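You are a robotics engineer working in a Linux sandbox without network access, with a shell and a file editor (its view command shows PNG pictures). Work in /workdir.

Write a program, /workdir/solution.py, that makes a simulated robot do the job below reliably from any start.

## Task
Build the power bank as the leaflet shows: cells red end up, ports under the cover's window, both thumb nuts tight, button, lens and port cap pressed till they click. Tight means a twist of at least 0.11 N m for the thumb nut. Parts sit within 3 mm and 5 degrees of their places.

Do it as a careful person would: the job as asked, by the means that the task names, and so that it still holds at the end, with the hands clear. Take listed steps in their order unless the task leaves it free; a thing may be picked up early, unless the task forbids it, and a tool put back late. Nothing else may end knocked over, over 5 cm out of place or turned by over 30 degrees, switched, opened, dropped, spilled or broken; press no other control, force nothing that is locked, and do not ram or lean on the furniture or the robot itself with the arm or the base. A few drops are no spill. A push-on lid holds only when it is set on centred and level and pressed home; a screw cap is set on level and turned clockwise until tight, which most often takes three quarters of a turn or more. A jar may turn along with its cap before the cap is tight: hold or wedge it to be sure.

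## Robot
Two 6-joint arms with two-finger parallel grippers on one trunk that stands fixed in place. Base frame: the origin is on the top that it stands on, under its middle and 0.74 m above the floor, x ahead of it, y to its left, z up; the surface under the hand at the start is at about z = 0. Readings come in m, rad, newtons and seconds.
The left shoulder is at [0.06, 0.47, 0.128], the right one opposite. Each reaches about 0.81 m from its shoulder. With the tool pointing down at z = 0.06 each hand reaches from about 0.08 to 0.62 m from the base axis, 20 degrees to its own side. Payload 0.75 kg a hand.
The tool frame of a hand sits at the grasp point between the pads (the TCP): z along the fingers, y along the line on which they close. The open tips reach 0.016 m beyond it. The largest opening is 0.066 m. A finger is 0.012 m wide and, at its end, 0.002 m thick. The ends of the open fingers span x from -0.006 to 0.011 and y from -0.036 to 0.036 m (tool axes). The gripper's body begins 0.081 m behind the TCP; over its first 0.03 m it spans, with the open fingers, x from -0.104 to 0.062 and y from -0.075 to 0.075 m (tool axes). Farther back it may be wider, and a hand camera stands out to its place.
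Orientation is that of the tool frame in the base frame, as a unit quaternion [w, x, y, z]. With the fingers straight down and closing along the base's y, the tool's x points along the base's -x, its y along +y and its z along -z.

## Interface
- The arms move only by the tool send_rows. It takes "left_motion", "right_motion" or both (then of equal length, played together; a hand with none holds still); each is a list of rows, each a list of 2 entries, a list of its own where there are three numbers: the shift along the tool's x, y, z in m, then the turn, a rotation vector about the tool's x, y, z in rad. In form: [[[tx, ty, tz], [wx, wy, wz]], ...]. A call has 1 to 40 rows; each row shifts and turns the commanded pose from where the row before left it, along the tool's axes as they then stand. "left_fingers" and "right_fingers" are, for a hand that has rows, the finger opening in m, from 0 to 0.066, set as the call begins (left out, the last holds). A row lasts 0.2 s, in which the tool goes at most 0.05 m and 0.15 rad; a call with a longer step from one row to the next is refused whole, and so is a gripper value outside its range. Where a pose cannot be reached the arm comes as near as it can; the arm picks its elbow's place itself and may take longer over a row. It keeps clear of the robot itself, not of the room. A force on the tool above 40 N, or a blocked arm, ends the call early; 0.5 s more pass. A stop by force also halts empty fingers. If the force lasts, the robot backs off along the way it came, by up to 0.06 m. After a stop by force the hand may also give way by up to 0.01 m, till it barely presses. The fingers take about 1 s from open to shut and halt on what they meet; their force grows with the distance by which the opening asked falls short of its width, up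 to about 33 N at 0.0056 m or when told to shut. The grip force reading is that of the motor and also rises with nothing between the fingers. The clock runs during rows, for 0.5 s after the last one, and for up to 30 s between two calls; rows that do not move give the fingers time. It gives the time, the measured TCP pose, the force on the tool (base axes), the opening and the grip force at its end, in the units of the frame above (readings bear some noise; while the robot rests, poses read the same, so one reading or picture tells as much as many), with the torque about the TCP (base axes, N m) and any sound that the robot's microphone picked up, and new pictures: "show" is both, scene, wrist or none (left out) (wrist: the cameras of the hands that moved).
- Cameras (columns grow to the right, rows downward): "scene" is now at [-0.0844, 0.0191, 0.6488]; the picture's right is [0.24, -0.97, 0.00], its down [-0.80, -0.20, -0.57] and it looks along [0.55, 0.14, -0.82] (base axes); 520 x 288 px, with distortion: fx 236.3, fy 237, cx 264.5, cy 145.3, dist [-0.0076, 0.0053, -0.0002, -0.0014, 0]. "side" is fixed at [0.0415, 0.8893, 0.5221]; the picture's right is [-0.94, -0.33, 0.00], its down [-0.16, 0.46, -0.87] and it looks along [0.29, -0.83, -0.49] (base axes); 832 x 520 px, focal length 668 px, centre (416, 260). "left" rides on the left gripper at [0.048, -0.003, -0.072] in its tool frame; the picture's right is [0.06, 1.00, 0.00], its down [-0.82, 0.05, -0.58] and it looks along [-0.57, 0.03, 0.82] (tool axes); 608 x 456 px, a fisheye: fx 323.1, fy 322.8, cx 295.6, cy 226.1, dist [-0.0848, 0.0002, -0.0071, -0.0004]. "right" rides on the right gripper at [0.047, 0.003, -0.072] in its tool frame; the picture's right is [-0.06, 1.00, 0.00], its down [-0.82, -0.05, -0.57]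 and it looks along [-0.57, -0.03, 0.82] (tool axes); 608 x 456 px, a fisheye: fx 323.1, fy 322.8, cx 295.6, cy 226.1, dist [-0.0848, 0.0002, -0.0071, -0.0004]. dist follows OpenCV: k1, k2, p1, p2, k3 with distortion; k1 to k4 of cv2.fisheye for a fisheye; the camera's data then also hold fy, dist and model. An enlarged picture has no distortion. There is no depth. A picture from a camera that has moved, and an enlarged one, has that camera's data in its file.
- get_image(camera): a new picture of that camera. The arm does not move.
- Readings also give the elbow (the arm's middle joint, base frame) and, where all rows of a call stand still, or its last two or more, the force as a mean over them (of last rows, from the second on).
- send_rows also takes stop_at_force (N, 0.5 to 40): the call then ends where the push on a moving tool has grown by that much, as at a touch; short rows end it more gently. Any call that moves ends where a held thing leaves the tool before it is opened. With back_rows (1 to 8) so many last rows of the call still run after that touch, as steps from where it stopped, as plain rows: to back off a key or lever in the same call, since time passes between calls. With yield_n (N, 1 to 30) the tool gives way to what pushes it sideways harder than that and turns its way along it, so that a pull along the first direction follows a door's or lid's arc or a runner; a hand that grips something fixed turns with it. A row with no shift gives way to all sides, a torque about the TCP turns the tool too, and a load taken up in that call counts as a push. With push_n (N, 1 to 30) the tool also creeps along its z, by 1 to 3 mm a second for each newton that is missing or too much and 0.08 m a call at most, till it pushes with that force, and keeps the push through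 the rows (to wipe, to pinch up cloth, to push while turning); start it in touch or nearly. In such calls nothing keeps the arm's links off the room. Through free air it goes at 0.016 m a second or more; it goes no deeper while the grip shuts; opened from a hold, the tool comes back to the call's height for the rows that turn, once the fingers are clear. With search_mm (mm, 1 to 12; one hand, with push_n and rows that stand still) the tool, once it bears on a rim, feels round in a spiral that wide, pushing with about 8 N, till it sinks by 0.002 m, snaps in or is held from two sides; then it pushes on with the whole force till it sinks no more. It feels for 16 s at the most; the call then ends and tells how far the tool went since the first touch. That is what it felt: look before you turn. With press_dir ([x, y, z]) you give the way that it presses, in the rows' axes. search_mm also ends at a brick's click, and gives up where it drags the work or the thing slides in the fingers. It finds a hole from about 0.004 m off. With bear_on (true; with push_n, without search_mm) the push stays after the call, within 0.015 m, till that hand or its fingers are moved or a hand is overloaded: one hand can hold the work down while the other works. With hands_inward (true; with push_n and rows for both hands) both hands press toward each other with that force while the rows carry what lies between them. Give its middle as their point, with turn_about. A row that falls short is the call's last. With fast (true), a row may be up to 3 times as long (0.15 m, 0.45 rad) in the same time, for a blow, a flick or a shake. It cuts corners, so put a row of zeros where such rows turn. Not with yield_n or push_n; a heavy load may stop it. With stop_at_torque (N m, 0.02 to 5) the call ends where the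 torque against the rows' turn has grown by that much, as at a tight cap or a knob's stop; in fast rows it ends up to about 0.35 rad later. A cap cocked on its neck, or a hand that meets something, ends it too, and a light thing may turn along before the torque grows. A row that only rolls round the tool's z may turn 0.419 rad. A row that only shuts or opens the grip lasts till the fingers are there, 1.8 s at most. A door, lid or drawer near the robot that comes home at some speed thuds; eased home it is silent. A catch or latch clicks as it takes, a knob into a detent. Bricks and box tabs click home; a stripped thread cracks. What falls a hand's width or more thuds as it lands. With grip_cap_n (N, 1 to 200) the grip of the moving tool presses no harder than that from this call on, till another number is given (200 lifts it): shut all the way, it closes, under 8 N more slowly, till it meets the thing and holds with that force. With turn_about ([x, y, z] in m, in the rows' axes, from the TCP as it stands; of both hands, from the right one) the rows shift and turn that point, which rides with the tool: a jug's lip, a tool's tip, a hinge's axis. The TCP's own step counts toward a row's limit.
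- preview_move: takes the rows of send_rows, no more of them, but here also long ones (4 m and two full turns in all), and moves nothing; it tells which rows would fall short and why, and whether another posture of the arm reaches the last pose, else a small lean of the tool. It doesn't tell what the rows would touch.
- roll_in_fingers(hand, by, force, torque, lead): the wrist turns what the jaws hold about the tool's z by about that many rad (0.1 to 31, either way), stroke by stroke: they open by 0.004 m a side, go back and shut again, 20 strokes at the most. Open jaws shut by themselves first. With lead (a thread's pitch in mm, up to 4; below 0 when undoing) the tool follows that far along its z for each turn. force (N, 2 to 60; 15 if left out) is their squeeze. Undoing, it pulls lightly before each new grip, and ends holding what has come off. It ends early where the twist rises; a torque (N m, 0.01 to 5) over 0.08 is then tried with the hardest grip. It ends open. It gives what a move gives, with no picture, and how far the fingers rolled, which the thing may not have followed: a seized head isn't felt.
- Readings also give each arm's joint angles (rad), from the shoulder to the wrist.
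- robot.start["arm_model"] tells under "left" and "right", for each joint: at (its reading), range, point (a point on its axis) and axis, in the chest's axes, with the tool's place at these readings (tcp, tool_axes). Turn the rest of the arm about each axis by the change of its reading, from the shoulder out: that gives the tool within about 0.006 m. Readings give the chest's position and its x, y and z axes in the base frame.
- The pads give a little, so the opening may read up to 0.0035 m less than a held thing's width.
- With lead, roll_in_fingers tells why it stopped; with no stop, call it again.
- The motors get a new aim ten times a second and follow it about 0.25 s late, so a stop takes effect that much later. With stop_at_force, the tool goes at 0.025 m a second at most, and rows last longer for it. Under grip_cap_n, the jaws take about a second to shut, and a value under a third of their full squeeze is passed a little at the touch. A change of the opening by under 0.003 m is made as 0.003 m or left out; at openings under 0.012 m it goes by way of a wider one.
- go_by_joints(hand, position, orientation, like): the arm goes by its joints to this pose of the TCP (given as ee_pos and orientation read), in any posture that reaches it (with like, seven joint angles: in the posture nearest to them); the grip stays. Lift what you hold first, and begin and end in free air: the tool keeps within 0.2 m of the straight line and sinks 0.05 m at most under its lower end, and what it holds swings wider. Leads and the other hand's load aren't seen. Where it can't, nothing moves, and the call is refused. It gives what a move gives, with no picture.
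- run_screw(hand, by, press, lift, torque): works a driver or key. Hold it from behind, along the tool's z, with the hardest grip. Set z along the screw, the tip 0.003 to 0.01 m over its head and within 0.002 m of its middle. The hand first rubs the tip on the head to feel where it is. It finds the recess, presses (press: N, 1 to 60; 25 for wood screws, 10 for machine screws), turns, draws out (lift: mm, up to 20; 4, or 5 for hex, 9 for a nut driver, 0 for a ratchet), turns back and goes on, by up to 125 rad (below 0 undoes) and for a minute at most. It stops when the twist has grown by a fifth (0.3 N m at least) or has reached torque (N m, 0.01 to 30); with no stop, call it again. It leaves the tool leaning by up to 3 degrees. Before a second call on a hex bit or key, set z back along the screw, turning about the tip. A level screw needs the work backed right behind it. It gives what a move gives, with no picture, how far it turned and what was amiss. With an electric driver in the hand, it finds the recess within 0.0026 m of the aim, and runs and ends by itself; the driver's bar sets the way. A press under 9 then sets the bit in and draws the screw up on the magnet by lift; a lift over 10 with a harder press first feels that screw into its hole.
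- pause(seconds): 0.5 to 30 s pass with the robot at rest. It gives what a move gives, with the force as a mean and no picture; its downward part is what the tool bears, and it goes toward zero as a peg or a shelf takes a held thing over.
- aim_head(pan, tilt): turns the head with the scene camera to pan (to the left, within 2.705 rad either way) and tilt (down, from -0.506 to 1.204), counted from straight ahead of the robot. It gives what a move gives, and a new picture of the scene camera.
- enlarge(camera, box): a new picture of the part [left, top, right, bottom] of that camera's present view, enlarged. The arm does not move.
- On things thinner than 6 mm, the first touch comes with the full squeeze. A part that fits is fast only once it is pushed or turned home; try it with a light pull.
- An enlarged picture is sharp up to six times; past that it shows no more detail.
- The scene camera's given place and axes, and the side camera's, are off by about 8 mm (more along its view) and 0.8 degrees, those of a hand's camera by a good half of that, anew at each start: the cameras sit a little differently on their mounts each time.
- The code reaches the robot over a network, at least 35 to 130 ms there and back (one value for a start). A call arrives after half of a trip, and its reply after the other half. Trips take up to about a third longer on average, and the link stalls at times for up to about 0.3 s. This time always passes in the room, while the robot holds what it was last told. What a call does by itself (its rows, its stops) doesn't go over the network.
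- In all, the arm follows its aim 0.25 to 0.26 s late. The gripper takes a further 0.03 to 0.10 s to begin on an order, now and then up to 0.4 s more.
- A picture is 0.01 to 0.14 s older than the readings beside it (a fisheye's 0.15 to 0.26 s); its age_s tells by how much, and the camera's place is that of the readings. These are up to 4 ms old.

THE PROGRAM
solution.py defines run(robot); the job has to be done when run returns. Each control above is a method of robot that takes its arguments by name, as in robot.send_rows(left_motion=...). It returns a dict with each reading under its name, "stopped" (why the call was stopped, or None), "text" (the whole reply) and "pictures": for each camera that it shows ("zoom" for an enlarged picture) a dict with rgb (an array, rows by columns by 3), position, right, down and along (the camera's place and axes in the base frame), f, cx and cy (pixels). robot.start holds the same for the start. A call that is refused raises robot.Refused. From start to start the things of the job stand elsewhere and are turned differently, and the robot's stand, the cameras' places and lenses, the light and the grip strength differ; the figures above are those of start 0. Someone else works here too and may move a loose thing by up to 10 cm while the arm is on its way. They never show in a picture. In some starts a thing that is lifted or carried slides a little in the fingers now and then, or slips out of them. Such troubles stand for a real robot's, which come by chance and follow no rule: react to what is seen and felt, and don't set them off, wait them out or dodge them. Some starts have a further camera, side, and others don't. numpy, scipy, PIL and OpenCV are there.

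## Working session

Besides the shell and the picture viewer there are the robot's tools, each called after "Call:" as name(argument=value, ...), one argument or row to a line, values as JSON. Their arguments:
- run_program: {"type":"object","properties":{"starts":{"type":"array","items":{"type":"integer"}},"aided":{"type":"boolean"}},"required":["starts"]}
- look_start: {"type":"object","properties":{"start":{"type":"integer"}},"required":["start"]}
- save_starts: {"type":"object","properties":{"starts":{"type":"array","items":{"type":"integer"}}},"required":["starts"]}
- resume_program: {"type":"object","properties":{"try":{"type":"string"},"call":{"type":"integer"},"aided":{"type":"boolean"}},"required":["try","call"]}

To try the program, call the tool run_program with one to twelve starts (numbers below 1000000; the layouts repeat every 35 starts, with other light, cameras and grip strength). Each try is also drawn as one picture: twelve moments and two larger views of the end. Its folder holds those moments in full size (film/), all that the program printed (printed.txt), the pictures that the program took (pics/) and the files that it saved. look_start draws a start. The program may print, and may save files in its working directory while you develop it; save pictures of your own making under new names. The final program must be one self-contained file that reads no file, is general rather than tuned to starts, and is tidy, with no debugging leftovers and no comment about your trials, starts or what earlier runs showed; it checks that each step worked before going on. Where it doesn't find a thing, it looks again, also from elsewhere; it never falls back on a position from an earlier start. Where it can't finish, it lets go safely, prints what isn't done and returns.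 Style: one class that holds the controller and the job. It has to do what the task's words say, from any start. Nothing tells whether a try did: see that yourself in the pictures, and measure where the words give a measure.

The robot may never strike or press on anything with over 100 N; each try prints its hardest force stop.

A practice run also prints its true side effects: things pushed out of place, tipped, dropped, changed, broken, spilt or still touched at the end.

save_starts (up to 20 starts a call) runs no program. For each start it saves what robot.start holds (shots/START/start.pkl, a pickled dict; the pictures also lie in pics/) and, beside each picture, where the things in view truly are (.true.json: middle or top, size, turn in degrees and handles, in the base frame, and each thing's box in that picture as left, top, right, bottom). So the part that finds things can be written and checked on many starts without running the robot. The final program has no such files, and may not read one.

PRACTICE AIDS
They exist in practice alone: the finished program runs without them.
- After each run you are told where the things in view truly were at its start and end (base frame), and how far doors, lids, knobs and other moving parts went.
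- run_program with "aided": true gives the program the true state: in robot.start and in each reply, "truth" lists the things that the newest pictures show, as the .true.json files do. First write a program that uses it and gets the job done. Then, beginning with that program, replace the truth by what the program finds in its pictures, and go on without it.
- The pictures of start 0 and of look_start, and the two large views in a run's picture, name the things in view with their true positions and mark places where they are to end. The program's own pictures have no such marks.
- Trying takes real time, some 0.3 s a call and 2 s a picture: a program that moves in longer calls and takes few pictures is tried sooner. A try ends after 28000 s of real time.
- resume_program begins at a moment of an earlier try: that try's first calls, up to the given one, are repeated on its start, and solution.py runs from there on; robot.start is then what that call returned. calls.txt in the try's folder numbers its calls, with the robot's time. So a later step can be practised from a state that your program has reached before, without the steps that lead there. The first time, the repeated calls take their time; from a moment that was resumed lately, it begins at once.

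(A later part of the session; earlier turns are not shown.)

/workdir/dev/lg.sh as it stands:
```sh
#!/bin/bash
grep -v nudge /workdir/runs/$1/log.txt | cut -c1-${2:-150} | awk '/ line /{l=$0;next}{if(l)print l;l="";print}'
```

```bash
cd /workdir && dev/lg.sh 036_start0 170 | head -250
```

```text
600   level [np.float64(-999.5), np.float64(-999.5)]
600   level [np.float64(0.8), np.float64(4.9)]
600 PLAN right thumb nut shift 4.9 alpha 0 [ 423.09 -135.18    8.  ] [290.  10.   8.] tilts 0 0
605 measure thumb nut [ 0.08  0.2   0.01  1.28 -0.02 -0.22] 0.98 0.78
608 line 1 [ 0.19 -0.16 -0.  ] 0.8
609 at grip [-0.09  0.37  1.64  6.29  4.34  1.38]
610 shut 0.0167 32.9 [-0.15  0.59  1.94  6.47  4.69  1.24]
615 held thumb nut [-0.1   0.63 -0.03 12.74  1.8  -0.04] 0.91 from plan [  0.63   0.21   1.89   1.79 -12.74  -0.05]
617 line 0 [ 0.06 -0.39 -0.  ] -3.1
618 set [-0.19 -0.58  0.26  1.82  0.68 -0.78] [ -9.  -16.4   0. ]
620   level [np.float64(-999.5), np.float64(5.1)]
620 PLAN left thumb nut fit 5.1 alpha 0 [289.82   9.4    8.  ] [307.16 221.56 118.  ] tilts 0 0
625 measure thumb nut [ 0.55 -0.31 -0.19  0.75 -0.11  0.08] 1.0 0.78
627 line 0 [ 0.06 -0.4  -0.01] 0.2
628 at grip [-0.7  -0.11 -0.16 -3.33 -1.24  1.46]
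629 shut 0.0167 32.8 [-0.23 -0.15  0.55 -2.84  2.67  1.41]
634 held thumb nut [-0.24  0.55  0.56  2.58  6.8   0.05] 0.94 from plan [0.22 0.77 1.11 6.64 2.97 0.02]
635 stack [ 0.01 -0.99  0.02  0.01  0.   -0.36] 1.0 24
638 line 1 [0.36 0.27 0.01] -1.5
639 in [-0.08  0.59 -5.65 11.36 12.68  0.8 ] [-6.3  4.9  4. ]
639 down [-0.08  0.59 -0.15 11.36 12.68  0.8 ] [-6.3  4.9  4. ] 0.0163
645 stack [-0.93 -0.72  0.01  0.    0.01  0.3 ] 0.92 256
645 inspect thumb nut [-0.62 -0.58  5.12 -8.8  11.87  4.03] 1.0
649 line 1 [-0.   -0.3   0.03] -0.6
653 roll -2.29 [306.86 221.16 135.07] [-3.9  5.7 -0.3] [-0.1, -0.23, 0.07] 0.0163
655 roll 2.69 [306.32 220.3  135.21] [-3.   2.2 -4. ] [-0.1, -0.24, -0.06] 0.0243
658 roll -2.29 [307.2  221.34 135.08] [ 0.7  0.4 -0.2] [0.17, 0.07, 0.04] 0.0167
660 roll 2.68 [306.98 220.7  135.2 ] [ 2.4 -3.   1. ] [0.15, -0.01, -0.01] 0.0239
663 roll -2.29 [307.49 221.22 134.94] [ 3.8 -3.6  1.1] [0.17, 0.24, 0.04] 0.0163
665 roll 2.68 [306.49 220.65 135.06] [ 0.6 -2.3  2.2] [0.24, 0.2, 0.0] 0.0243
668 roll -2.29 [306.79 221.19 134.42] [-0.1  1.2  1.3] [-0.01, -0.06, 0.07] 0.0167
670 roll 2.68 [306.37 220.64 134.62] [-1.3  1.  -1.9] [0.0, -0.11, 0.01] 0.0239
673 roll -2.30 [307.04 221.17 134.4 ] [-0.5  2.   0.3] [0.01, -0.13, 0.1] 0.0163
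675 roll 2.69 [306.22 220.22 134.43] [ 0.6 -2.4 -0.3] [0.04, 0.04, -0.06] 0.0236
678 roll -2.30 [306.98 221.44 134.04] [-0.5  1.5  0.3] [0.02, -0.08, 0.1] 0.0167
680 roll 2.69 [306.26 220.57 134.5 ] [-0.5  1.5 -2.2] [0.04, -0.02, -0.06] 0.0239
683 roll -2.30 [306.92 221.38 134.04] [ 1.3 -0.8  0.3] [0.22, 0.02, -0.03] 0.0167
685 roll 2.69 [306.32 220.33 134.16] [ 1.1 -2.5 -1.1] [0.05, -0.02, -0.01] 0.0236
  [688] stopped: stopped in row 21 (left hand): the torque grew by the amount asked; the commanded pose is now the measured one
688 roll -0.10 [306.43 221.53 133.85] [ 2.2 -3.4  0.7] [0.16, 0.19, -0.16] 0.0167
689 roll -0.13 [306.43 221.55 133.84] [-1.8  0.7 -0.5] [0.01, 0.01, 0.17] 0.0167
690 roll -0.19 [306.56 221.58 133.86] [ 0.3 -1.2 -0.4] [0.1, 0.04, 0.17] 0.0167
691 roll -0.25 [306.6  221.59 133.87] [ 1.3 -1.4 -0.2] [0.11, 0.08, 0.19] 0.0167
692 roll -0.31 [306.66 221.66 133.87] [ 0.1 -1.8  0.5] [0.16, 0.02, 0.17] 0.0167
693 roll -0.37 [306.65 221.67 133.85] [-2.1  0.8 -0.2] [0.03, -0.01, 0.22] 0.0167
694 roll -0.42 [306.79 221.64 133.92] [ 0.5  0.3 -1.6] [0.09, 0.12, 0.26] 0.0167
695 roll -0.48 [306.77 221.63 133.82] [ 0.  -1.9 -0.5] [0.14, 0.07, 0.27] 0.0167
703 stack [-1.36 -0.92  0.27 -0.01 -0.01  3.03] 0.81 256
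703 inspect thumb nut [-0.82 -0.66  1.06 -1.63  9.62 -2.73] 0.97
== 16: call 703 clock 1096 cpu 13
703   level [np.float64(-999.5)]
703   level [np.float64(0.8)]
703   level [np.float64(-3.9)]
703 PLAN right thumb nut shift 0.8 alpha 40 [ 244.38 -146.79    3.44] [291.36   9.21   9.31] tilts 1 26
708 measure thumb nut [-0.55 -0.03  0.34  1.88 -1.92 10.42] 0.93 0.78
711 line 1 [-0.38  0.85 -0.05] -1.4
712 at grip [-0.23  0.72  0.86 -7.79  5.81 10.41]
713 shut 0.0167 32.7 [-0.47  0.66  0.89 -7.27  5.66 10.16]
718 held thumb nut [ -0.41   1.15  -2.48   6.95 -53.43   8.99] 0.82 from plan [  0.82   1.27  -1.24 -42.66 -34.11   0.11]
726 line 6 [1.2  0.76 0.13] 0.0
727 set [  2.84   3.37  -0.92 -13.69  -7.34  28.04] [-13.3 -15.9   2.6]
738 identify thumb nut [292.77  13.42  15.67] ['thum t1 y60 z14 0.80 72', 'thum t179 y-161 z16 0.51 2', 'thum t95 y64 z16 0.45 -12', 'lens t1 y-41 z16 0.43 -14', 'lens t8
738   level [np.float64(5.0)]
738 PLAN left thumb nut fit 5.0 alpha 0 [294.32  12.08   8.  ] [306.8  117.08 118.28] tilts 0 0
742 measure thumb nut [ 0.26 -0.03 -0.1   0.44 -1.19 -0.22] 0.95 0.82
744 line 0 [-0.35  0.64 -0.01] 3.7
745 at grip [-1.13  0.72 -2.6  -3.52 -1.36  0.94]
746 shut 0.0163 32.6 [-0.7   0.65 -1.4  -1.67  1.98  0.74]
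751 held thumb nut [0.2  0.3  0.08 5.83 4.88 0.  ] 0.92 from plan [ 0.32  0.83 -1.33  7.49  1.27  0.  ]
752 stack [-1.05 -1.1   0.29 -0.01 -0.01  5.3 ] 1.0 24
755 line 1 [0.24 0.43 0.03] -0.1
756 in [ 1.27 -0.3  -2.12 -0.3   3.57  5.41] [-7.9  9.4  3.3]
757 roll 0.54 [308.59 116.37 142.36] [-5.6  7.5  1.5] [0.09, -0.05, -0.05] 0.0163
757 down [  0.69   0.12   1.24   5.26   8.83 599.48] [-5.6  7.5  1.5] 0.0163
763 stack [-1.41 -0.69  0.33 -0.01 -0.03  3.95] 0.83 247
763 inspect thumb nut [-1.09  1.05  5.04  7.34  6.86 -0.92] 1.0
773 line 1 [-0.13 -0.12  0.01] -0.1
776 roll -2.29 [305.4  118.68 135.85] [-3.3  4.7 -1.9] [-0.4, -0.3, 0.08] 0.0163
778 roll 2.69 [305.25 118.44 136.27] [ 7.1 -7.3  2.3] [0.18, 0.16, -0.04] 0.0236
781 roll -2.29 [305.86 118.91 136.2 ] [ 4.1 -6.2  0.1] [0.33, 0.11, 0.02] 0.0167
783 roll 2.69 [305.04 118.1  136.72] [ 5.6 -7.4  2.7] [0.19, 0.15, -0.03] 0.0239
786 roll -2.29 [305.61 118.49 136.1 ] [-1.5  2.3 -0.3] [-0.27, -0.19, 0.06] 0.0167
788 roll 2.69 [305.17 118.15 136.61] [-0.9  2.  -4.3] [-0.19, -0.23, -0.03] 0.0236
791 roll -2.29 [305.49 118.59 136.49] [ 2.7 -3.5  0.3] [0.16, 0.06, 0.07] 0.0167
793 roll 2.68 [304.96 118.24 136.91] [ 3.1 -4.8 -0.2] [0.18, -0.01, -0.05] 0.0236
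796 roll -2.29 [305.89 118.8  136.47] [-1.3  1.4 -0.6] [-0.33, -0.17, 0.05] 0.0163
798 roll 2.69 [304.93 118.01 137.08] [ 1.2 -1.2 -0.9] [0.15, -0.02, -0.04] 0.0243
801 line 1 [-0.44  0.31  0.03] 0.1
804 roll -2.29 [306.06 119.34 135.93] [-2.1  1.3 -0.3] [-0.32, -0.33, 0.03] 0.0167
806 roll 2.69 [306.11 119.4  136.35] [ 1.8 -3.   0. ] [0.1, 0.19, -0.03] 0.0236
809 roll -2.29 [306.63 119.25 136.66] [ 0.   0.7 -0.6] [-0.3, -0.24, 0.06] 0.0167
811 roll 2.69 [306.2  119.33 137.13] [ 2.8 -3.1  0.8] [0.17, 0.23, 0.01] 0.0236
815 line 2 [ 0.38 -0.79 -0.  ] -0.4
  [818] stopped: stopped in row 24 (left hand): the torque grew by the amount asked; the commanded pose is now the measured one
818 roll -0.49 [306.1  118.86 135.2 ] [ 0.4 -0.9  0.1] [-0.03, 0.11, -0.12] 0.0163
819 roll -0.52 [306.12 118.8  135.19] [-3.8  5.5 -0.5] [-0.29, -0.05, 0.16] 0.0163
820 roll -0.58 [306.13 118.81 135.23] [-2.4  4.5 -0.3] [-0.24, -0.03, 0.19] 0.0163
821 roll -0.65 [306.18 118.77 135.21] [ 5.2 -8.2  6. ] [0.44, 0.25, 0.18] 0.0163
822 roll -0.70 [306.28 118.81 135.2 ] [-0.1 -0.1 -0.2] [-0.21, -0.03, 0.21] 0.0163
823 roll -0.76 [306.27 118.76 135.22] [ 0.6 -0.6  0.6] [-0.12, 0.03, 0.27] 0.0163
831 stack [ -0.9    0.18   0.38  -0.01  -0.05 -19.18] 0.84 247
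831 inspect thumb nut [-1.18  1.06  1.09 -1.62 10.29 23.14] 1.0
== 17: call 831 clock 1377 cpu 25
831   level [np.float64(-3.8)]
831   level [np.float64(4.9)]
831 PLAN right button shift 4.9 alpha 0 [430.88 -92.05   8.  ] [290.  10.   8.] tilts 0 0
836 measure button [-0.61 -0.24 -0.38 -0.57 -0.26 -0.09] 1.0 1.0
841 line 3 [ 0.93 -0.34  0.  ] -0.3
842 at grip [-1.13 -1.63 -0.36  7.6  -3.34 -1.39]
843 shut 0.0118 33.2 [-1.66 -1.8   0.56  4.48 -0.84 -0.88]
848 held button [-0.01  0.47 -0.19  8.    2.79 -0.  ] 1.0 from plan [ 0.46  1.56  0.38  0.61 -8.45 -0.01]
851 line 1 [ 0.11  0.9  -0.  ] 2.6
852 set [ 0.95  3.68  2.53 11.2   2.56 -1.55] [-0.3 -1.8  3.6]
854   level [np.float64(5.6)]
854 PLAN left button fit 5.6 alpha 0 [290.97  13.57  10.53] [306.86 158.19 113.38] tilts 0 0
859 measure button [ 0.9   0.73 -1.4  -4.17 -0.83 -0.34] 0.98 1.0
862 line 1 [-0.03 -0.04  0.02] -1.0
863 at grip [-0.48  0.61 -1.56 -2.14 -8.07 -2.45]
864 shut 0.0118 32.4 [-0.19  0.72 -1.23 -1.26 -5.56 -2.13]
869 held button [  0.35  -0.37  -3.01 123.98  42.04   0.58] 0.92 from plan [  0.26  -0.22  -4.22 130.45  11.01   0.88]
870 stack [ -0.05  -0.26   0.23  -0.01  -0.06 -22.64] 0.72 160
873 line 1 [0.28 0.51 0.02] 0.5
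874 in [ 1.23  0.63 -2.88  3.28  0.74  2.77] [-3.6  4.   1.9]
874 JAM
879 held button [  0.07  -0.07  -0.   -11.02  -5.88  -0.04] 0.89 from plan [  0.31  -0.31  -4.23 118.32   8.02   0.74]
880 stack [ -0.25   0.05   0.21  -0.01  -0.06 -22.72] 0.75 175
883 line 1 [-0.06 -0.09  0.02] 0.4
884 in [ 0.77 -0.36 -4.1   5.16  6.42  2.13] [-3.3  2.7  1.7]
884 down [ 0.77 -0.36  1.9   5.16  6.42  2.13] [-3.3  2.7  1.7] 0.0114
890 stack [ -1.29   0.3    0.47  -0.01  -0.08 -19.69] 0.79 238
890 inspect button [ 0.23 -0.33  0.85 -4.94  1.74  0.51] 1.0
894 line 1 [-0.07 -0.06 -0.03] 0.8
895 touch [ 0.55 -0.44 -0.1   4.3  -4.92 -5.87] [-3.1  4.1  1.9]
896 push 8 [ 0.32 -0.47 -1.13  6.45 -3.55 -5.01] [ 0.4  1.7 14.3]
897 push 15 [ 0.12 -0.32 -1.36  7.47 -3.21 -5.31] [ 1.7 -2.2 26.7]
  [898] stopped: stopped in row 2 (left hand): the force on the tool passed its limit at 40 N (the readings are from after the stop); the commanded pose is now the mea
898 TEXT {'heard': 'snap'} clock: 1474.9 | left joints allow a turn about the tool's z of: [2.269, -3.665] | heard: snap | stops so far: 1, the hardest at 40 N | stopped 
898 push 22 [ 1.62  0.02 -1.8   7.48 -6.78 -3.49] [ 0.9  0.  -2. ]
905 stack [ -1.1    0.37   0.57  -0.02  -0.1  -18.52] 0.75 238
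905 inspect button [ 0.32 -0.05 -0.31 -5.19 -1.9  -1.17] 1.0
== 18: call 905 clock 1482 cpu 29
905   level [np.float64(4.4)]
905 PLAN left lens fit 4.4 alpha 0 [431.21 108.52   8.  ] [306.34 140.38 113.57] tilts 0 0
909 measure lens [-0.34 -0.37 -0.39  0.91  1.25 -0.36] 0.96 1.0
911 line 0 [ 0.18  0.69 -0.01] 0.2
912 at grip [-0.41  0.95 -0.75 -4.14 -0.39 -0.61]
913 shut 0.0148 33.1 [-0.08  0.12  0.13 -0.07  2.84 -0.54]
918 held lens [ 0.32 -0.02 -0.24  6.74  0.04 -0.07] 1.0 from plan [ 0.32  0.03 -0.11  6.74  0.14  0.  ]
919 stack [  0.06   0.12   0.34  -0.01  -0.1  -16.49] 0.97 135
926 line 2 [-0.43 -0.05 -0.01] 1.1
927 in [-0.04 -0.26 -3.64  7.72 -1.64 -2.81] [-2.5  3.4  2. ]
927 down [-0.04 -0.26  2.36  7.72 -1.64 -2.81] [-2.5  3.4  2. ] 0.0148
933 stack [ -1.51   0.16   0.63  -0.02  -0.12 -21.76] 0.72 200
933 inspect lens [ 0.23  0.33  0.86 -7.46 -4.92  3.24] 1.0
939 line 3 [-0.1  -0.22  0.02] 2.2
940 touch [ 0.41 -0.62  1.46 -2.7   4.17  4.72] [-1.9  1.1  2.9]
941 push 8 [ 0.61 -0.71 -1.35  2.73  7.75  4.68] [ 1.5 -2.4 17.6]
942 TEXT {'heard': 'snap'} clock: 1537.1 | left joints allow a turn about the tool's z of: [2.269, -3.665] | heard: snap | stops so far: 1, the hardest at 40 N
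942 push 15 [ 0.6  -0.77 -2.57  1.11  7.54  3.63] [ 8.9 -9.2 30.9]
948 stack [ -1.64   0.27   0.69  -0.02  -0.14 -21.57] 0.78 200
948 inspect lens [ 0.64  0.27 -0.67 -5.61 -7.02 -0.18] 1.0
== 19: call 948 clock 1544 cpu 30
948   level [np.float64(3.8)]
948 PLAN left port cap fit 3.8 alpha 24 [376.25 161.02   8.  ] [306.73 188.27 109.68] tilts 24 24
952 measure port cap [-0.36 -0.45 -0.15  3.88  4.34 15.34] 0.93 1.0
954 line 0 [-0.28 -0.38 -0.  ] 0.8
955 at grip [ 0.43  0.24 -2.8  -1.4  10.82  2.19]
956 shut 0.0106 33.2 [ 0.68  0.01 -1.83 -1.52  8.05  1.82]
962 held port cap [-0.28  0.23 -0.4  17.34  4.56 -5.44] 0.91 from plan [  0.28  -1.68  -1.76 -17.23  -4.92  -5.47]
963 stack [ -0.16   1.43   0.31  -0.02  -0.14 -16.06] 0.95 82
970 line 1 [ 0.1  -0.14  0.02] -0.0
971 in [-0.02 -0.6  -2.93  6.91  1.45  0.3 ] [-4.3  5.   5.2]
971 down [-0.02 -0.6   1.07  6.91  1.45  0.3 ] [-4.3  5.   5.2] 0.0106
977 stack [ -1.52   0.69   0.85  -0.02  -0.16 -22.04] 0.62 163
977 inspect port cap [ 0.91  1.49  1.12 -6.1  -3.02 -0.94] 0.9
982 line 2 [ 0.48 -0.19  0.02] 0.1
983 touch [ 1.1  -0.16 -0.44 -7.34 -3.62  4.4 ] [-3.2  4.   1. ]
984 TEXT {'heard': 'snap'} clock: 1605.0 | left joints allow a turn about the tool's z of: [2.269, -3.665] | heard: snap | stops so far: 1, the hardest at 40 N
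984 push 8 [ 0.66 -0.37 -2.59 -4.27  2.33  5.81] [-3.4  3.3  9.6]
990 stack [ -1.78   0.12   0.7   -0.02  -0.16 -18.92] 0.75 162
990 inspect port cap [ 0.84  1.23 -0.36 -4.48 -4.64  0.18] 0.89
== 20: call 990 clock 1612 cpu 31
```

```bash
cd /workdir && cat solution.py && cat dev/harness.py && wc -l src/*.py && cat dev/build.py
```

```text
import sys; sys.path.insert(0,'/workdir/dev')
from harness import *
def job(b):
    b.base[2,3]=.016
    for p in b.parts:
        if p.kind is CAP: p.pose[2,3]=.008
    for st in STAGES[15:]: b.complete(st)
    b.park(b.left)
def run(robot): go(robot,job,'/workdir/runs/027_start0/ck_15.pkl')
import os;os.environ["OMP_NUM_THREADS"]=os.environ["OPENBLAS_NUM_THREADS"]="1"
import pickle,time,sys,traceback,os
import main
from main import *
del run
np.set_printoptions(precision=2,suppress=True,linewidth=200)
KINDS={k.name:k for k in vars(main).values() if isinstance(k,SimpleNamespace) and hasattr(k,'edges')}
class Pk(pickle.Pickler):
    def persistent_id(s,o): return None if not isinstance(o,SimpleNamespace) else o.name if hasattr(o,'edges') else [x is o for x in STAGES].index(True) if hasattr(o,'entry') else None
class Un(pickle.Unpickler):
    def persistent_load(s,n): return KINDS[n] if n in KINDS else STAGES[n]
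LOG=sys.stdout if os.getcwd() in('/workdir','/workdir/dev') else open('log.txt','w')
class Proxy:
    def __init__(s,robot,n=0): s._r=robot;s.n=n;s.start=robot.start;s.Refused=robot.Refused;s.log=[];s.last=robot.start;s.clock=robot.start.get('clock',0)
    def __getattr__(s,name):
        f=getattr(s._r,name)
        def call(**k):
            s.n+=1
            try: r=f(**k)
            except s._r.Refused as e: print('REFUSED',s.n,name,e);raise
            s.log.append((s.n,name,k,{a:b for a,b in r.items() if a!='pictures'}))
            if 'clock' in r: s.last=r;s.clock=r['clock']
            if r['stopped']: print('  [%d] stopped: %s'%(s.n,r['stopped'][:150]),file=LOG)
            odd={a:b for a,b in r.items() if 'sound' in a or 'heard' in a}
            if odd or name in('roll_in_fingers',) or 'push_n' in k: print(s.n,'TEXT',odd,' | '.join(l for l in r['text'].split('\n') if not l.startswith(('left_','right_','chest','head pan'))),file=LOG)
            return r
        return call
class Dev(PowerBankBuilder):
    def __init__(s,robot,state=None):
        s.looks=[];s.moves=[];s.fits=[]
        if state is None: super().__init__(Proxy(robot))
        else:
            n,d=state;s.clicks=0;s.__dict__.update(d);s.robot=Proxy(robot,n)
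    def look(s,arm,box=None):
        v=super().look(arm,box);v.n=s.robot.n
        s.looks.append(dict(n=s.robot.n,arm=arm.name,q=arm.q.copy(),width=arm.width,box=box,pose=v.pose,centre=v.centre));return v
    def send(s,arm,aims,*a,**k):
        q0=arm.q.copy();r=super().send(arm,aims,*a,**k)
        s.moves.append(dict(n=s.robot.n,arm=arm.name,q0=q0,q=arm.q.copy(),aims=np.array(aims),way=arm.way.copy(),trim=arm.trim.copy(),force=arm.force,stopped=r['stopped']));return r
    def note(s,*w):
        print(s.robot.n,*w,file=LOG,flush=True)
        if w[0] in('MISHAP','JAM'): print(s.robot.n,'stage',len(s.fitted),*w)
    def complete(s,stage):
        super().complete(stage);s.checkpoint(str(len(s.fitted)));s.dump()
    def checkpoint(s,name):
        d={k:v for k,v in s.__dict__.items() if k not in('robot','looks','moves','fits')}
        Pk(open(f'ck_{name}.pkl','wb')).dump((s.robot.n,d));print(f'== {name}: call {s.robot.n} clock {s.robot.clock:.0f} cpu {time.process_time():.0f}',file=LOG,flush=True)
    def dump(s):
        Pk(open('dev.pkl','wb')).dump(dict(looks=s.looks,moves=s.moves,fits=s.fits,arms=s.arms,calls=s.robot.log,parts=getattr(s,'parts',[])))
def go(robot,job,state=None):
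    b=Dev(robot,Un(open(state,'rb')).load() if state else None);t=time.process_time()
    try: job(b)
    except Exception: print(traceback.format_exc()[-900:])
    finally: b.dump();print('fitted %d cpu %.1f clock %.0f calls %d'%(len(b.fitted),time.process_time()-t,b.robot.clock,b.robot.n))
def peek(b,arm,target,size,yaw,lean,dist,ang=15,tip=0):
    T=tool_pose((0,0,0),yaw*DEG,lean*DEG,tip*DEG);local=np.array([.048-dist*np.sin(ang*DEG),0,-.072+dist*np.cos(ang*DEG)])
    T[:3,3]=np.array(target)-T[:3,:3]@local;T=b.within_reach(arm,T)
    if np.linalg.norm(T[:2,3]-b.tool(arm)[:2,3])>.1 or abs(b.joints(arm,T)-arm.q)[5]>.5: b.travel(arm,T,height=.17)
    else: b.move(arm,T)
    w=b.look(arm);pts=np.array(target)+np.array([(x,y,z) for x in(-1,1) for y in(-1,1) for z in(-1,1)])*size
    return w,b.close_look(arm,w,pts)

def P(kind,x,y,z,yaw=0): return SimpleNamespace(kind=kind,sure=True,pose=frame((x,y,z),(0,0,yaw*DEG)))
  444 src/a_geom.py
  303 src/b_kit.py
  310 src/c_ctl.py
   71 src/d_find.py
  121 src/e_plan.py
  359 src/f_hand.py
 1608 total
import glob
open('/workdir/dev/main.py','w').write(''.join(open(f).read() for f in sorted(glob.glob('/workdir/src/*.py'))))
```

```bash
cd /workdir && cat src/a_geom.py
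```

```text
"""Builds the power bank of the leaflet with two soft arms and their hand cameras.

All places are in the frame of the kit's mat (z up, the long sides along y). The
head camera finds the mat roughly; each hand camera then calibrates its own arm
against the mat. Every part is found by its colour and measured by fitting its
edges, once where it lies and once more in the hand.
"""
from itertools import zip_longest
from types import SimpleNamespace

import cv2
import numpy as np
from scipy.spatial import KDTree
from scipy.spatial.transform import Rotation

MM = 0.001
DEG = np.pi / 180

# ---------------------------------------------------------------- frames


def frame(place=(0, 0, 0), turn=(0, 0, 0)):
    """A rigid transform from a place and a rotation vector."""
    pose = np.eye(4)
    pose[:3, :3] = cv2.Rodrigues(np.array(turn, float))[0]
    pose[:3, 3] = place
    return pose


def shifted(pose, x=0.0, y=0.0, z=0.0):
    return frame((x, y, z)) @ pose


def inverse(pose):
    out = np.eye(4)
    out[:3, :3] = pose[:3, :3].T
    out[:3, 3] = -out[:3, :3] @ pose[:3, 3]
    return out


def turn_of(pose):
    return Rotation.from_matrix(pose[:3, :3]).as_rotvec()


def yaw_of(pose):
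    return np.arctan2(pose[1, 0] - pose[0, 1], pose[0, 0] + pose[1, 1])


def tilt_of(pose):
    return np.arccos(np.clip(pose[2, 2], -1, 1))


def gap(start, end):
    """The shift and the turn from one pose to another, in the axes they are given in."""
    return np.r_[end[:3, 3] - start[:3, 3], turn_of(end[:3, :3] @ start[:3, :3].T)]


def step(start, end):
    """The same in the axes of the first pose."""
    return gap(np.eye(4), inverse(start) @ end)


def between(start, end, part):
    shift, turn = np.split(gap(start, end) * part, 2)
    pose = frame(turn=turn) @ start
    pose[:3, 3] = start[:3, 3] + shift
    return pose


def carried(pose, points):
    return np.asarray(points) @ pose[:3, :3].T + pose[:3, 3]


def slopes(function, values):
    """The pose that a function gives and its derivative by each of the values."""
    pose = function(values)
    columns = [gap(pose, function(values + 1e-6 * unit)) for unit in np.eye(len(values))]
    return pose, np.array(columns).T / 1e-6


def tool_pose(place, yaw, lean=0.0, tip=0.0):
    """Fingers down. At yaw 0 the camera is on the -x side; a lean lowers it."""
    return frame(place, (0, 0, yaw)) @ frame(turn=(0, np.pi - lean, 0)) @ frame(turn=(tip, 0, 0))


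# ---------------------------------------------------------------- the arms

SHOULDER = np.array([0.06, 0.47, 0.1268])
UPPER_ARM = (0.05955, 0.0, 0.3)
FOREARM, HAND = 0.3, 0.1985
JOINT_LOW = np.array([-2.9, -1.7, 0.25, -2.0, 0.25, -2.95])
JOINT_HIGH = np.array([2.9, 1.15, 3.0, 2.0, 2.15, 2.95])
OPEN = 0.066
PAD = np.array([0.0025, 0.0, 0.011])      # where the fingers touch what they hold, in the tool frame
FINGER_CORNERS = np.array([(x, y, z) for z, xs, ys in ((16.5, (-4.5, 9.5), (0, 2.8)), (-28, (-24, 25), (2.5, 22)),
                                                       (-50, (-29, 30), (3.5, 27))) for x in xs for y in ys]) * MM
HAND_CORNERS = np.array([(x, y, z) for xs, ys, z in (((0.03, 0.064), 0.02, -0.068), ((-0.104, 0.062), 0.075, -0.081))
                         for x in xs for y in (ys, -ys)])


def forward(side, q):
    pose = frame(SHOULDER * (1, side, 1), (0, 0, -side * q[0])) @ frame(turn=(0, q[1], 0))
    pose = pose @ frame(UPPER_ARM, (0, q[2], 0)) @ frame((0, 0, FOREARM), (0, 0, -side * q[3]))
    return pose @ frame(turn=(0, q[4], 0)) @ frame((0, 0, HAND), (0, 0, -side * q[5]))


def joints_for(side, pose):
    wrist = pose[:3, 3] - HAND * pose[:3, 2] - SHOULDER * (1, side, 1)
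    upper, kink = np.linalg.norm(UPPER_ARM), np.arctan2(UPPER_ARM[0], UPPER_ARM[2])
    bend = np.arccos(np.clip((wrist @ wrist - upper ** 2 - FOREARM ** 2) / (2 * upper * FOREARM), -1, 1))
    heading = np.arctan2(wrist[1], wrist[0])
    shoulder = (np.arctan2(np.hypot(wrist[0], wrist[1]), wrist[2]) - kink
                - np.arctan2(FOREARM * np.sin(bend), upper + FOREARM * np.cos(bend)))
    forearm = frame(turn=(0, 0, heading)) @ frame(turn=(0, shoulder + bend + kink, 0))
    rest = forearm[:3, :3].T @ pose[:3, :3]
    return np.array([-side * heading, shoulder, bend + kink, -side * np.arctan2(rest[1, 2], rest[0, 2]),
                     np.arccos(np.clip(rest[2, 2], -1, 1)), -side * np.arctan2(rest[2, 1], -rest[2, 0])])


def friction_lag(side, q, way):
    """How far each joint stays behind its aim after moving the given way (-1, 0 or 1)."""
    radius = np.linalg.norm((forward(side, q)[:3, 3] - SHOULDER * (1, side, 1))[:2])
    width = np.array([0.003, 0.003 + 0.038 * radius, 0.008, 0.0025, 0.004, 0.0035])
    return way * width - (0, 0.052 * radius, 0.007, 0, 0, 0)


def finger_points(opening):
    """The corners of the two fingers, in the tool frame."""
    corners = FINGER_CORNERS + (0, opening / 2, 0)
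    return corners, corners * (1, -1, 1)


def hand_distance(points, narrowest, widest):
    """How far points in the tool frame are from the hand, as its fingers go between two openings."""
    x, y, back = points[:, 0], np.abs(points[:, 1]), 0.0165 - points[:, 2]
    fingers = np.max([-back, 0.92 * (np.abs(x - PAD[0]) - 0.007 - np.minimum(0.42 * back, 0.023)),
                      narrowest / 2 - y, 0.92 * (y - widest / 2 - 0.0028 - 0.43 * back)], axis=0)
    camera = np.max([0.0845 - back, np.abs(x - 0.047) - 0.017, y - 0.02], axis=0)
    body = np.max([0.0975 - back, np.abs(x + 0.021) - 0.083, y - 0.075], axis=0)
    return np.min([fingers, camera, body], axis=0)


# ---------------------------------------------------------------- cameras


def make_view(picture, pose, hidden=()):
    """A picture with its lens and pose. Hidden holds corner sets, in the camera's frame, of what blocks it."""
    model = picture.get("model")
    view = SimpleNamespace(
        pose=pose, any_step=0.0, model=model, dist=picture.get("dist"), rgb=np.asarray(picture["rgb"], np.uint8),
        focal=np.array([picture["f"], picture.get("fy", picture["f"])]),
        centre=np.array([picture["cx"], picture["cy"]], float))
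    view.smooth = cv2.GaussianBlur(view.rgb.astype(np.float32), (0, 0), 0.7)
    view.clear = np.zeros(view.rgb.shape[:2], np.uint8)
    view.clear[3:-3, 3:-3] = 1
    if model == "fisheye":
        rows, columns = np.indices(view.clear.shape)
        view.clear[np.hypot(columns - view.centre[0], rows - view.centre[1]) > 0.92 * view.focal[0]] = 0
    for corners in hidden:
        hide(view, corners)
    return view


def hide(view, corners):
    """Masks out what lies behind the hull of these points of the camera's frame."""
    corners = corners[corners[:, 2] > 0.01]
    if len(corners) > 2:
        order = cv2.convexHull((corners[:, :2] / corners[:, 2:]).astype(np.float32), returnPoints=False)[:, 0]
        border = np.linspace(corners[order], corners[np.roll(order, -1)], 8, endpoint=False, axis=1).reshape(-1, 3)
        cv2.fillPoly(view.clear, [np.clip(pixels(view, border, np.eye(4)), -9999, 9999).astype(np.int32)], 0)


def conceal(views, points):
    for view in views:
        hide(view, carried(inverse(view.pose), points))


def given_pose(picture):
    pose = frame(picture["position"])
    axes = np.array([picture["right"], picture["down"], picture["along"]]).T
    pose[:3, :3] = Rotation.from_matrix(axes).as_matrix()
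    return pose


def pixels(view, points, pose=None):
    """Where points appear in a view."""
    local = carried(inverse(view.pose if pose is None else pose), points)
    if view.model == "fisheye":
        off_axis = np.maximum(np.hypot(local[..., 0], local[..., 1]), 1e-9)
        angle = np.minimum(np.arctan2(off_axis, local[..., 2]), 1.3)
        flat = local[..., :2] * (angle * np.polyval([*view.dist[::-1], 1], angle ** 2) / off_axis)[..., None]
    else:
        flat = local[..., :2] / np.maximum(local[..., 2:], 1e-3)
        if view.model == "radial":
            flat = flat * np.polyval([*view.dist[1::-1], 1], np.minimum((flat ** 2).sum(-1, keepdims=True), 4))
    return flat * view.focal + view.centre


def sample(image, spots, blend=cv2.INTER_LINEAR):
    grid = spots.reshape(len(spots), -1, 2).astype(np.float32)
    return cv2.remap(image, grid, None, blend).reshape(spots.shape[:-1] + image.shape[2:])


def in_sight(view, spots):
    return sample(view.clear, spots, cv2.INTER_NEAREST) > 0


# ---------------------------------------------------------------- edges
# An edge sample is a row of twelve: its place, its direction, the way to the inside,
# and the colour by which the inside exceeds the outside.

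BRIGHT = np.array([0.33, 0.33, 0.33])
REDDER = np.array([1.0, 0.0, 0.0])
WARM = np.array([0.7, 0.0, -0.7])
RED = np.array([0.7, -0.7, 0.0])
GREEN = np.array([0.0, 0.7, -0.7])
BLACK = np.array([0.0, -0.5, -0.8])
UP = np.array([0.0, 0.0, 1.0])


def edge_rows(places, directions, inward, colour):
    return np.hstack([np.broadcast_to(column, np.shape(places)) for column in (places, directions, inward, colour)])


def circle(radius, count=24, centre=(0, 0)):
    """A plan outline: points and their outward normals."""
    angles = (np.arange(count) + 0.5) * 2 * np.pi / count
    outward = np.c_[np.cos(angles), np.sin(angles), np.zeros(count)]
    return radius * outward + (*centre, 0), outward


def rectangle(half_x, half_y, spacing=3 * MM, centre=(0, 0), corner=1 * MM):
    points, normals = [], []
    for outward, reach, half in (((1, 0), half_x, half_y), ((0, 1), half_y, half_x),
                                 ((-1, 0), half_x, half_y), ((0, -1), half_y, half_x)):
        for along in np.linspace(corner - half, half - corner, max(2, int(2 * half / spacing))):
            points.append((outward[0] * reach - outward[1] * along, outward[1] * reach + outward[0] * along, 0))
            normals.append((*outward, 0))
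    return np.array(points) + (*centre, 0), np.array(normals, float)


def rim(outline, height, colour):
    points, outward = outline
    return edge_rows(points + height * UP, np.cross(UP, outward), -outward, colour)


def silhouette(outline, bottom, top, colour, eye, fillet=0.0):
    """The upper and lower border of an upright prism with rounded edges, as the eye sees it."""
    points, outward = outline
    out, borders = ((eye - points) * outward).sum(1), []
    for height, way in ((top, 1), (bottom, -1)):
        over = way * (eye[2] - height)
        slant = np.arctan2(np.abs(out), abs(over))[:, None]
        edges = rim(outline, height, colour)
        edges[:, :3] += fillet * ((np.cos(slant) - 1) * outward + way * (np.sin(slant) - 1) * UP)
        edges[:, 6:9] -= way * UP
        borders.append(edges[(out > 0) != (over > 0)])
    return np.vstack(borders)


def flanks(radius, bottom, top, colour, eye, count=12, centre=(0, 0)):
    """The two sides of an upright cylinder, as the eye sees them."""
    toward = eye[:2] - centre
    distance = np.linalg.norm(toward)
    if distance < 1.5 * radius:
        return np.zeros((0, 12))
    angles = np.arctan2(toward[1], toward[0]) + np.arccos(radius / distance) * np.repeat((1, -1), count)
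    outward = np.c_[np.cos(angles), np.sin(angles), 0 * angles]
    heights = np.tile(np.linspace(bottom, top, count), 2)[:, None]
    return edge_rows(radius * outward + (*centre, 0) + heights * UP, UP, -outward, colour)


def cylinder(radius, bottom, top, colour, eye, fillet=0.0, centre=(0, 0)):
    count = int(np.clip((top - bottom) / (1.5 * MM), 3, 20))
    return np.vstack([silhouette(circle(radius, 32, centre), bottom, top, colour, eye, fillet),
                      flanks(radius, bottom + MM, top - MM, colour, eye, count, centre)])


def block(half_x, half_y, bottom, top, colour, eye, rounding=0.2 * MM):
    """The outline of an upright block with rounded corners, as the eye sees it."""
    edges = [silhouette(rectangle(half_x, half_y, corner=rounding + MM), bottom, top, colour, eye)]
    for corner in ((1, 1), (1, -1), (-1, 1), (-1, -1)):
        sides = flanks(rounding, bottom + MM, top - MM, colour, eye, int((top - bottom) / (3 * MM)),
                       (np.array([half_x, half_y]) - rounding) * corner)
        edges.append(sides[np.all(sides[:, 6:8] * corner < 0, axis=1)])
    return np.vstack(edges)


def clear_of(edges, eye, radius, bottom, top):
    """The samples that the eye sees neither before nor behind an upright cylinder."""
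    sight = (eye - edges[:, :3]) / np.linalg.norm(eye - edges[:, :3], axis=1, keepdims=True)
    line = edges[:, None, :3] + np.linspace(-0.02, 0.02, 41)[:, None] * sight[:, None]
    return edges[~np.any((np.hypot(line[..., 0], line[..., 1]) < radius) & (line[..., 2] > bottom) & (line[..., 2] < top), axis=1)]


def past(edges, eye, half_x, half_y, height):
    """The samples that the eye sees neither before nor behind a level rectangle."""
    crossings = edges[:, :2] + (eye[:2] - edges[:, :2]) * (height - edges[:, 2:3]) / (eye[2] - edges[:, 2:3])
    return edges[np.any(np.abs(crossings) > (half_x, half_y), axis=1)]


def placed(pose, edges):
    turn = pose[:3, :3].T
    return np.hstack([carried(pose, edges[:, :3]), edges[:, 3:6] @ turn, edges[:, 6:9] @ turn, edges[:, 9:]])


def edges_in(view, model, pose):
    """The model's samples that the view shows, with their pixels and their inward normals there."""
    camera = inverse(pose) @ view.pose
    edges = model(camera[:3, 3])
    spots = pixels(view, edges[:, :3], camera)
    seen = in_sight(view, spots) & ((edges[:, :3] - camera[:3, 3]) @ camera[:3, 2] > 0.02)
    edges, spots = edges[seen], spots[seen]
    along = pixels(view, edges[:, :3] + 1e-4 * edges[:, 3:6], camera) - spots
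    inward = pixels(view, edges[:, :3] + 1e-4 * edges[:, 6:9], camera) - spots
    normals = along[:, ::-1] * (1, -1) / (np.linalg.norm(along, axis=1, keepdims=True) + 1e-12)
    return edges, spots, normals * np.sign((normals * inward).sum(1, keepdims=True))


def nearest_steps(view, edges, spots, normals, reach):
    """For each sample, how far along its normal the picture has its colour step, and whether it has one."""
    offsets = np.arange(-np.ceil(reach) - 1.5, np.ceil(reach) + 1.6, 0.5)
    lines = spots[:, None] + offsets[:, None] * normals[:, None]
    profile = sample(view.smooth, lines)
    change, offsets = profile[:, 4:] - profile[:, :-4], offsets[2:-2]
    rise = np.maximum((change * edges[:, None, 9:]).sum(2), view.any_step * np.linalg.norm(change, axis=2))
    weighted = np.sqrt(np.maximum(rise, 0)) * np.exp(-0.3 * (offsets / reach) ** 2)
    peak = (rise[:, 1:-1] >= rise[:, :-2]) & (rise[:, 1:-1] >= rise[:, 2:])
    best = np.argmax(weighted[:, 1:-1] * peak, axis=1) + 1
    each = np.arange(len(edges))
    before, top, after = rise[each, best - 1], rise[each, best], rise[each, best + 1]
    found = peak[each, best - 1] & (top > 5)
    return offsets[best] + 0.25 * (before - after) / np.minimum(before - 2 * top + after, -1e-6), found


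def edge_misses(views, model, pose, pixel_reach, reach):
    """For the samples that have an edge within reach: how each moves with the pose, its miss and
    the reach, in pixels. Also gives the number of samples in sight."""
    found_rows, total = [np.zeros((0, 8))], 0
    for view in views:
        edges, spots, normals = edges_in(view, model, pose)
        if len(edges):
            camera = inverse(pose) @ view.pose
            width = pixel_reach + reach * view.focal[0] / np.median(np.linalg.norm(edges[:, :3] - camera[:3, 3], axis=1))
            miss, found = nearest_steps(view, edges, spots, normals, width)
            moved = pixels(view, edges[:, None, :3] + 1e-5 * np.eye(3), camera) - spots[:, None]
            slope = (moved * normals[:, None]).sum(2) / 1e-5
            found_rows.append(np.c_[slope, np.cross(edges[:, :3], slope), miss, np.full(len(miss), width)][found])
            total += len(edges)
    rows = np.vstack(found_rows)
    return rows[:, :6], rows[:, 6], rows[:, 7], total


def fit(views, model, pose, spread, reach):
    """Fits a model's pose to the views, from a pose that is off by about spread (six, in the mat's axes).

    Reach is how far off the edges may be at first. Gives the pose, the information that the pictures
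    hold about it, the share of the model's samples that have an edge, and their lead over the others.
    """
    axes = np.kron(np.eye(2), pose[:3, :3])
    first, prior = pose, axes.T @ np.diag(np.asarray(spread, float) ** -2) @ axes
    for narrowing in (1, 0.7, 0.45, 0.3, 0.15, 0.05, 0):
        rows, misses, widths, _ = edge_misses(views, model, pose, 1.5, 0.15 * MM + narrowing * reach)
        change, so_far = np.zeros(6), step(first, pose)
        for _ in range(4):
            weights = 1 / (1 + (4 * (misses - rows @ change) / widths) ** 2) / (0.3 * widths) ** 2
            information = rows.T @ (rows * weights[:, None])
            change = np.linalg.solve(information + prior, rows.T @ (weights * misses) - prior @ so_far)
        pose = pose @ frame(change[:3], change[3:])
    _, misses, widths, total = edge_misses(views, model, pose, 1.0, 0.5 * MM)
    hits = (np.abs(misses) < 0.6 * widths).sum()
    return SimpleNamespace(pose=pose, information=information, share=hits / max(total, 12), lead=2 * hits - total, count=total)


def scan(view, model, poses, reach, count=4):
    """Slides each pose over the table by up to reach and gives the poses whose edges match best."""
    distance = np.linalg.norm(poses[0][:3, 3] - view.pose[:3, 3])
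    pitch = max(1.5 * distance / view.focal[0], reach / 18)
    blur = pitch * view.focal[0] / distance
    image = cv2.GaussianBlur(view.smooth, (0, 0), 0.7 * blur)
    axis = np.arange(-np.ceil(reach / pitch), np.ceil(reach / pitch) + 1) * pitch
    shifts = np.array([(x, y, 0) for x in axis for y in axis])
    ranked = []
    for pose in poses:
        edges, _, normals = edges_in(view, model, pose)
        thin = slice(None, None, 1 + len(edges) // 250)
        edges, normals = placed(pose, edges[thin]), normals[thin]
        if len(edges) < 6:
            continue
        spots = pixels(view, edges[:, None, :3] + shifts)
        across = 1.2 * blur * normals[:, None]
        rise = ((sample(image, spots + across) - sample(image, spots - across)) * edges[:, None, 9:]).sum(2)
        score = (np.tanh(rise / 25) * in_sight(view, spots)).mean(0).reshape(len(axis), -1).astype(np.float32)
        for index in np.flatnonzero(score == cv2.dilate(score, np.ones((5, 5)))):
            ranked.append((score.flat[index], shifted(pose, *shifts[index])))
    return [pose for _, pose in sorted(ranked, key=lambda entry: -entry[0])[:count]]


def grid(low, high, grain, height=0.0):
    xs, ys = np.meshgrid(np.arange(low[0], high[0], grain), np.arange(low[1], high[1], grain), indexing="ij")
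    return np.dstack([xs, ys, np.full_like(xs, height)])


def mosaic(views, places):
    """The colours of places, mostly from the nearest and steepest views, and which of the places are in sight."""
    total, weights = 0.0, 0.0
    for view in views:
        spots, ray = pixels(view, places), view.pose[:3, 3] - places
        weight = in_sight(view, spots) * (ray @ view.pose[:3, 2] < 0) * (ray[..., 2] / (ray ** 2).sum(2)) ** 3
        total, weights = total + weight[..., None] * sample(view.smooth, spots), weights + weight
    return total / (weights[..., None] + 1e-9), weights > 0


def matches(views, model, rests, floor, count):
    """Tries a model, in each of its resting poses, all over the floor (a grid of places) and gives
    the best matches of its outline, as seen from above, with the mosaic at the outline's height."""
    grain, margin, size = floor[1, 0, 0] - floor[0, 0, 0], 50, floor.shape[:2]
    gradients, rises = {}, {}
    best, chosen = np.zeros(size, np.float32), np.zeros(size, int)
    for index, rest in enumerate(rests):
        edges = placed(rest, model(carried(inverse(rest), UP)))
        edges = edges[np.abs(edges[:, 5]) < 0.7]
        edges = edges[::1 + len(edges) // 130]
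        level = round(np.median(edges[:, 2]) / (4 * MM))
        if level not in gradients:
            colours, shown = mosaic(views, floor + 4 * MM * level * UP)
            inside = cv2.erode(shown.astype(np.uint8), np.ones((3, 3)))[..., None]
            gradients[level] = [slope * inside for slope in np.gradient(colours, axis=(0, 1))]
        score = np.zeros(size, np.float32)
        normals = np.cross(edges[:, 3:6], UP)
        normals *= np.sign((normals * edges[:, 6:9]).sum(1, keepdims=True))
        headings = np.round(np.arctan2(normals[:, 1], normals[:, 0]) / (np.pi / 8)) % 16 * np.pi / 8
        for (i, j), heading, colour in zip(np.round(edges[:, :2] / grain).astype(int) + margin, headings, edges[:, 9:]):
            key = level, heading, tuple(colour)
            if key not in rises:
                rise = (np.cos(heading) * gradients[level][0] + np.sin(heading) * gradients[level][1]) @ colour
                rises[key] = np.pad(np.tanh(rise / 12).astype(np.float32), margin)
            score += rises[key][i:i + size[0], j:j + size[1]]
        score /= len(edges)
        chosen[score > best] = index
        best = np.maximum(best, score)
    peaks = np.argwhere((best == cv2.dilate(best, np.ones((9, 9)))) & (best > 0.1))
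    peaks = peaks[np.argsort(-best[tuple(peaks.T)])[:count]]
    return [(best[i, j], shifted(rests[chosen[i, j]], *floor[i, j])) for i, j in peaks]
```

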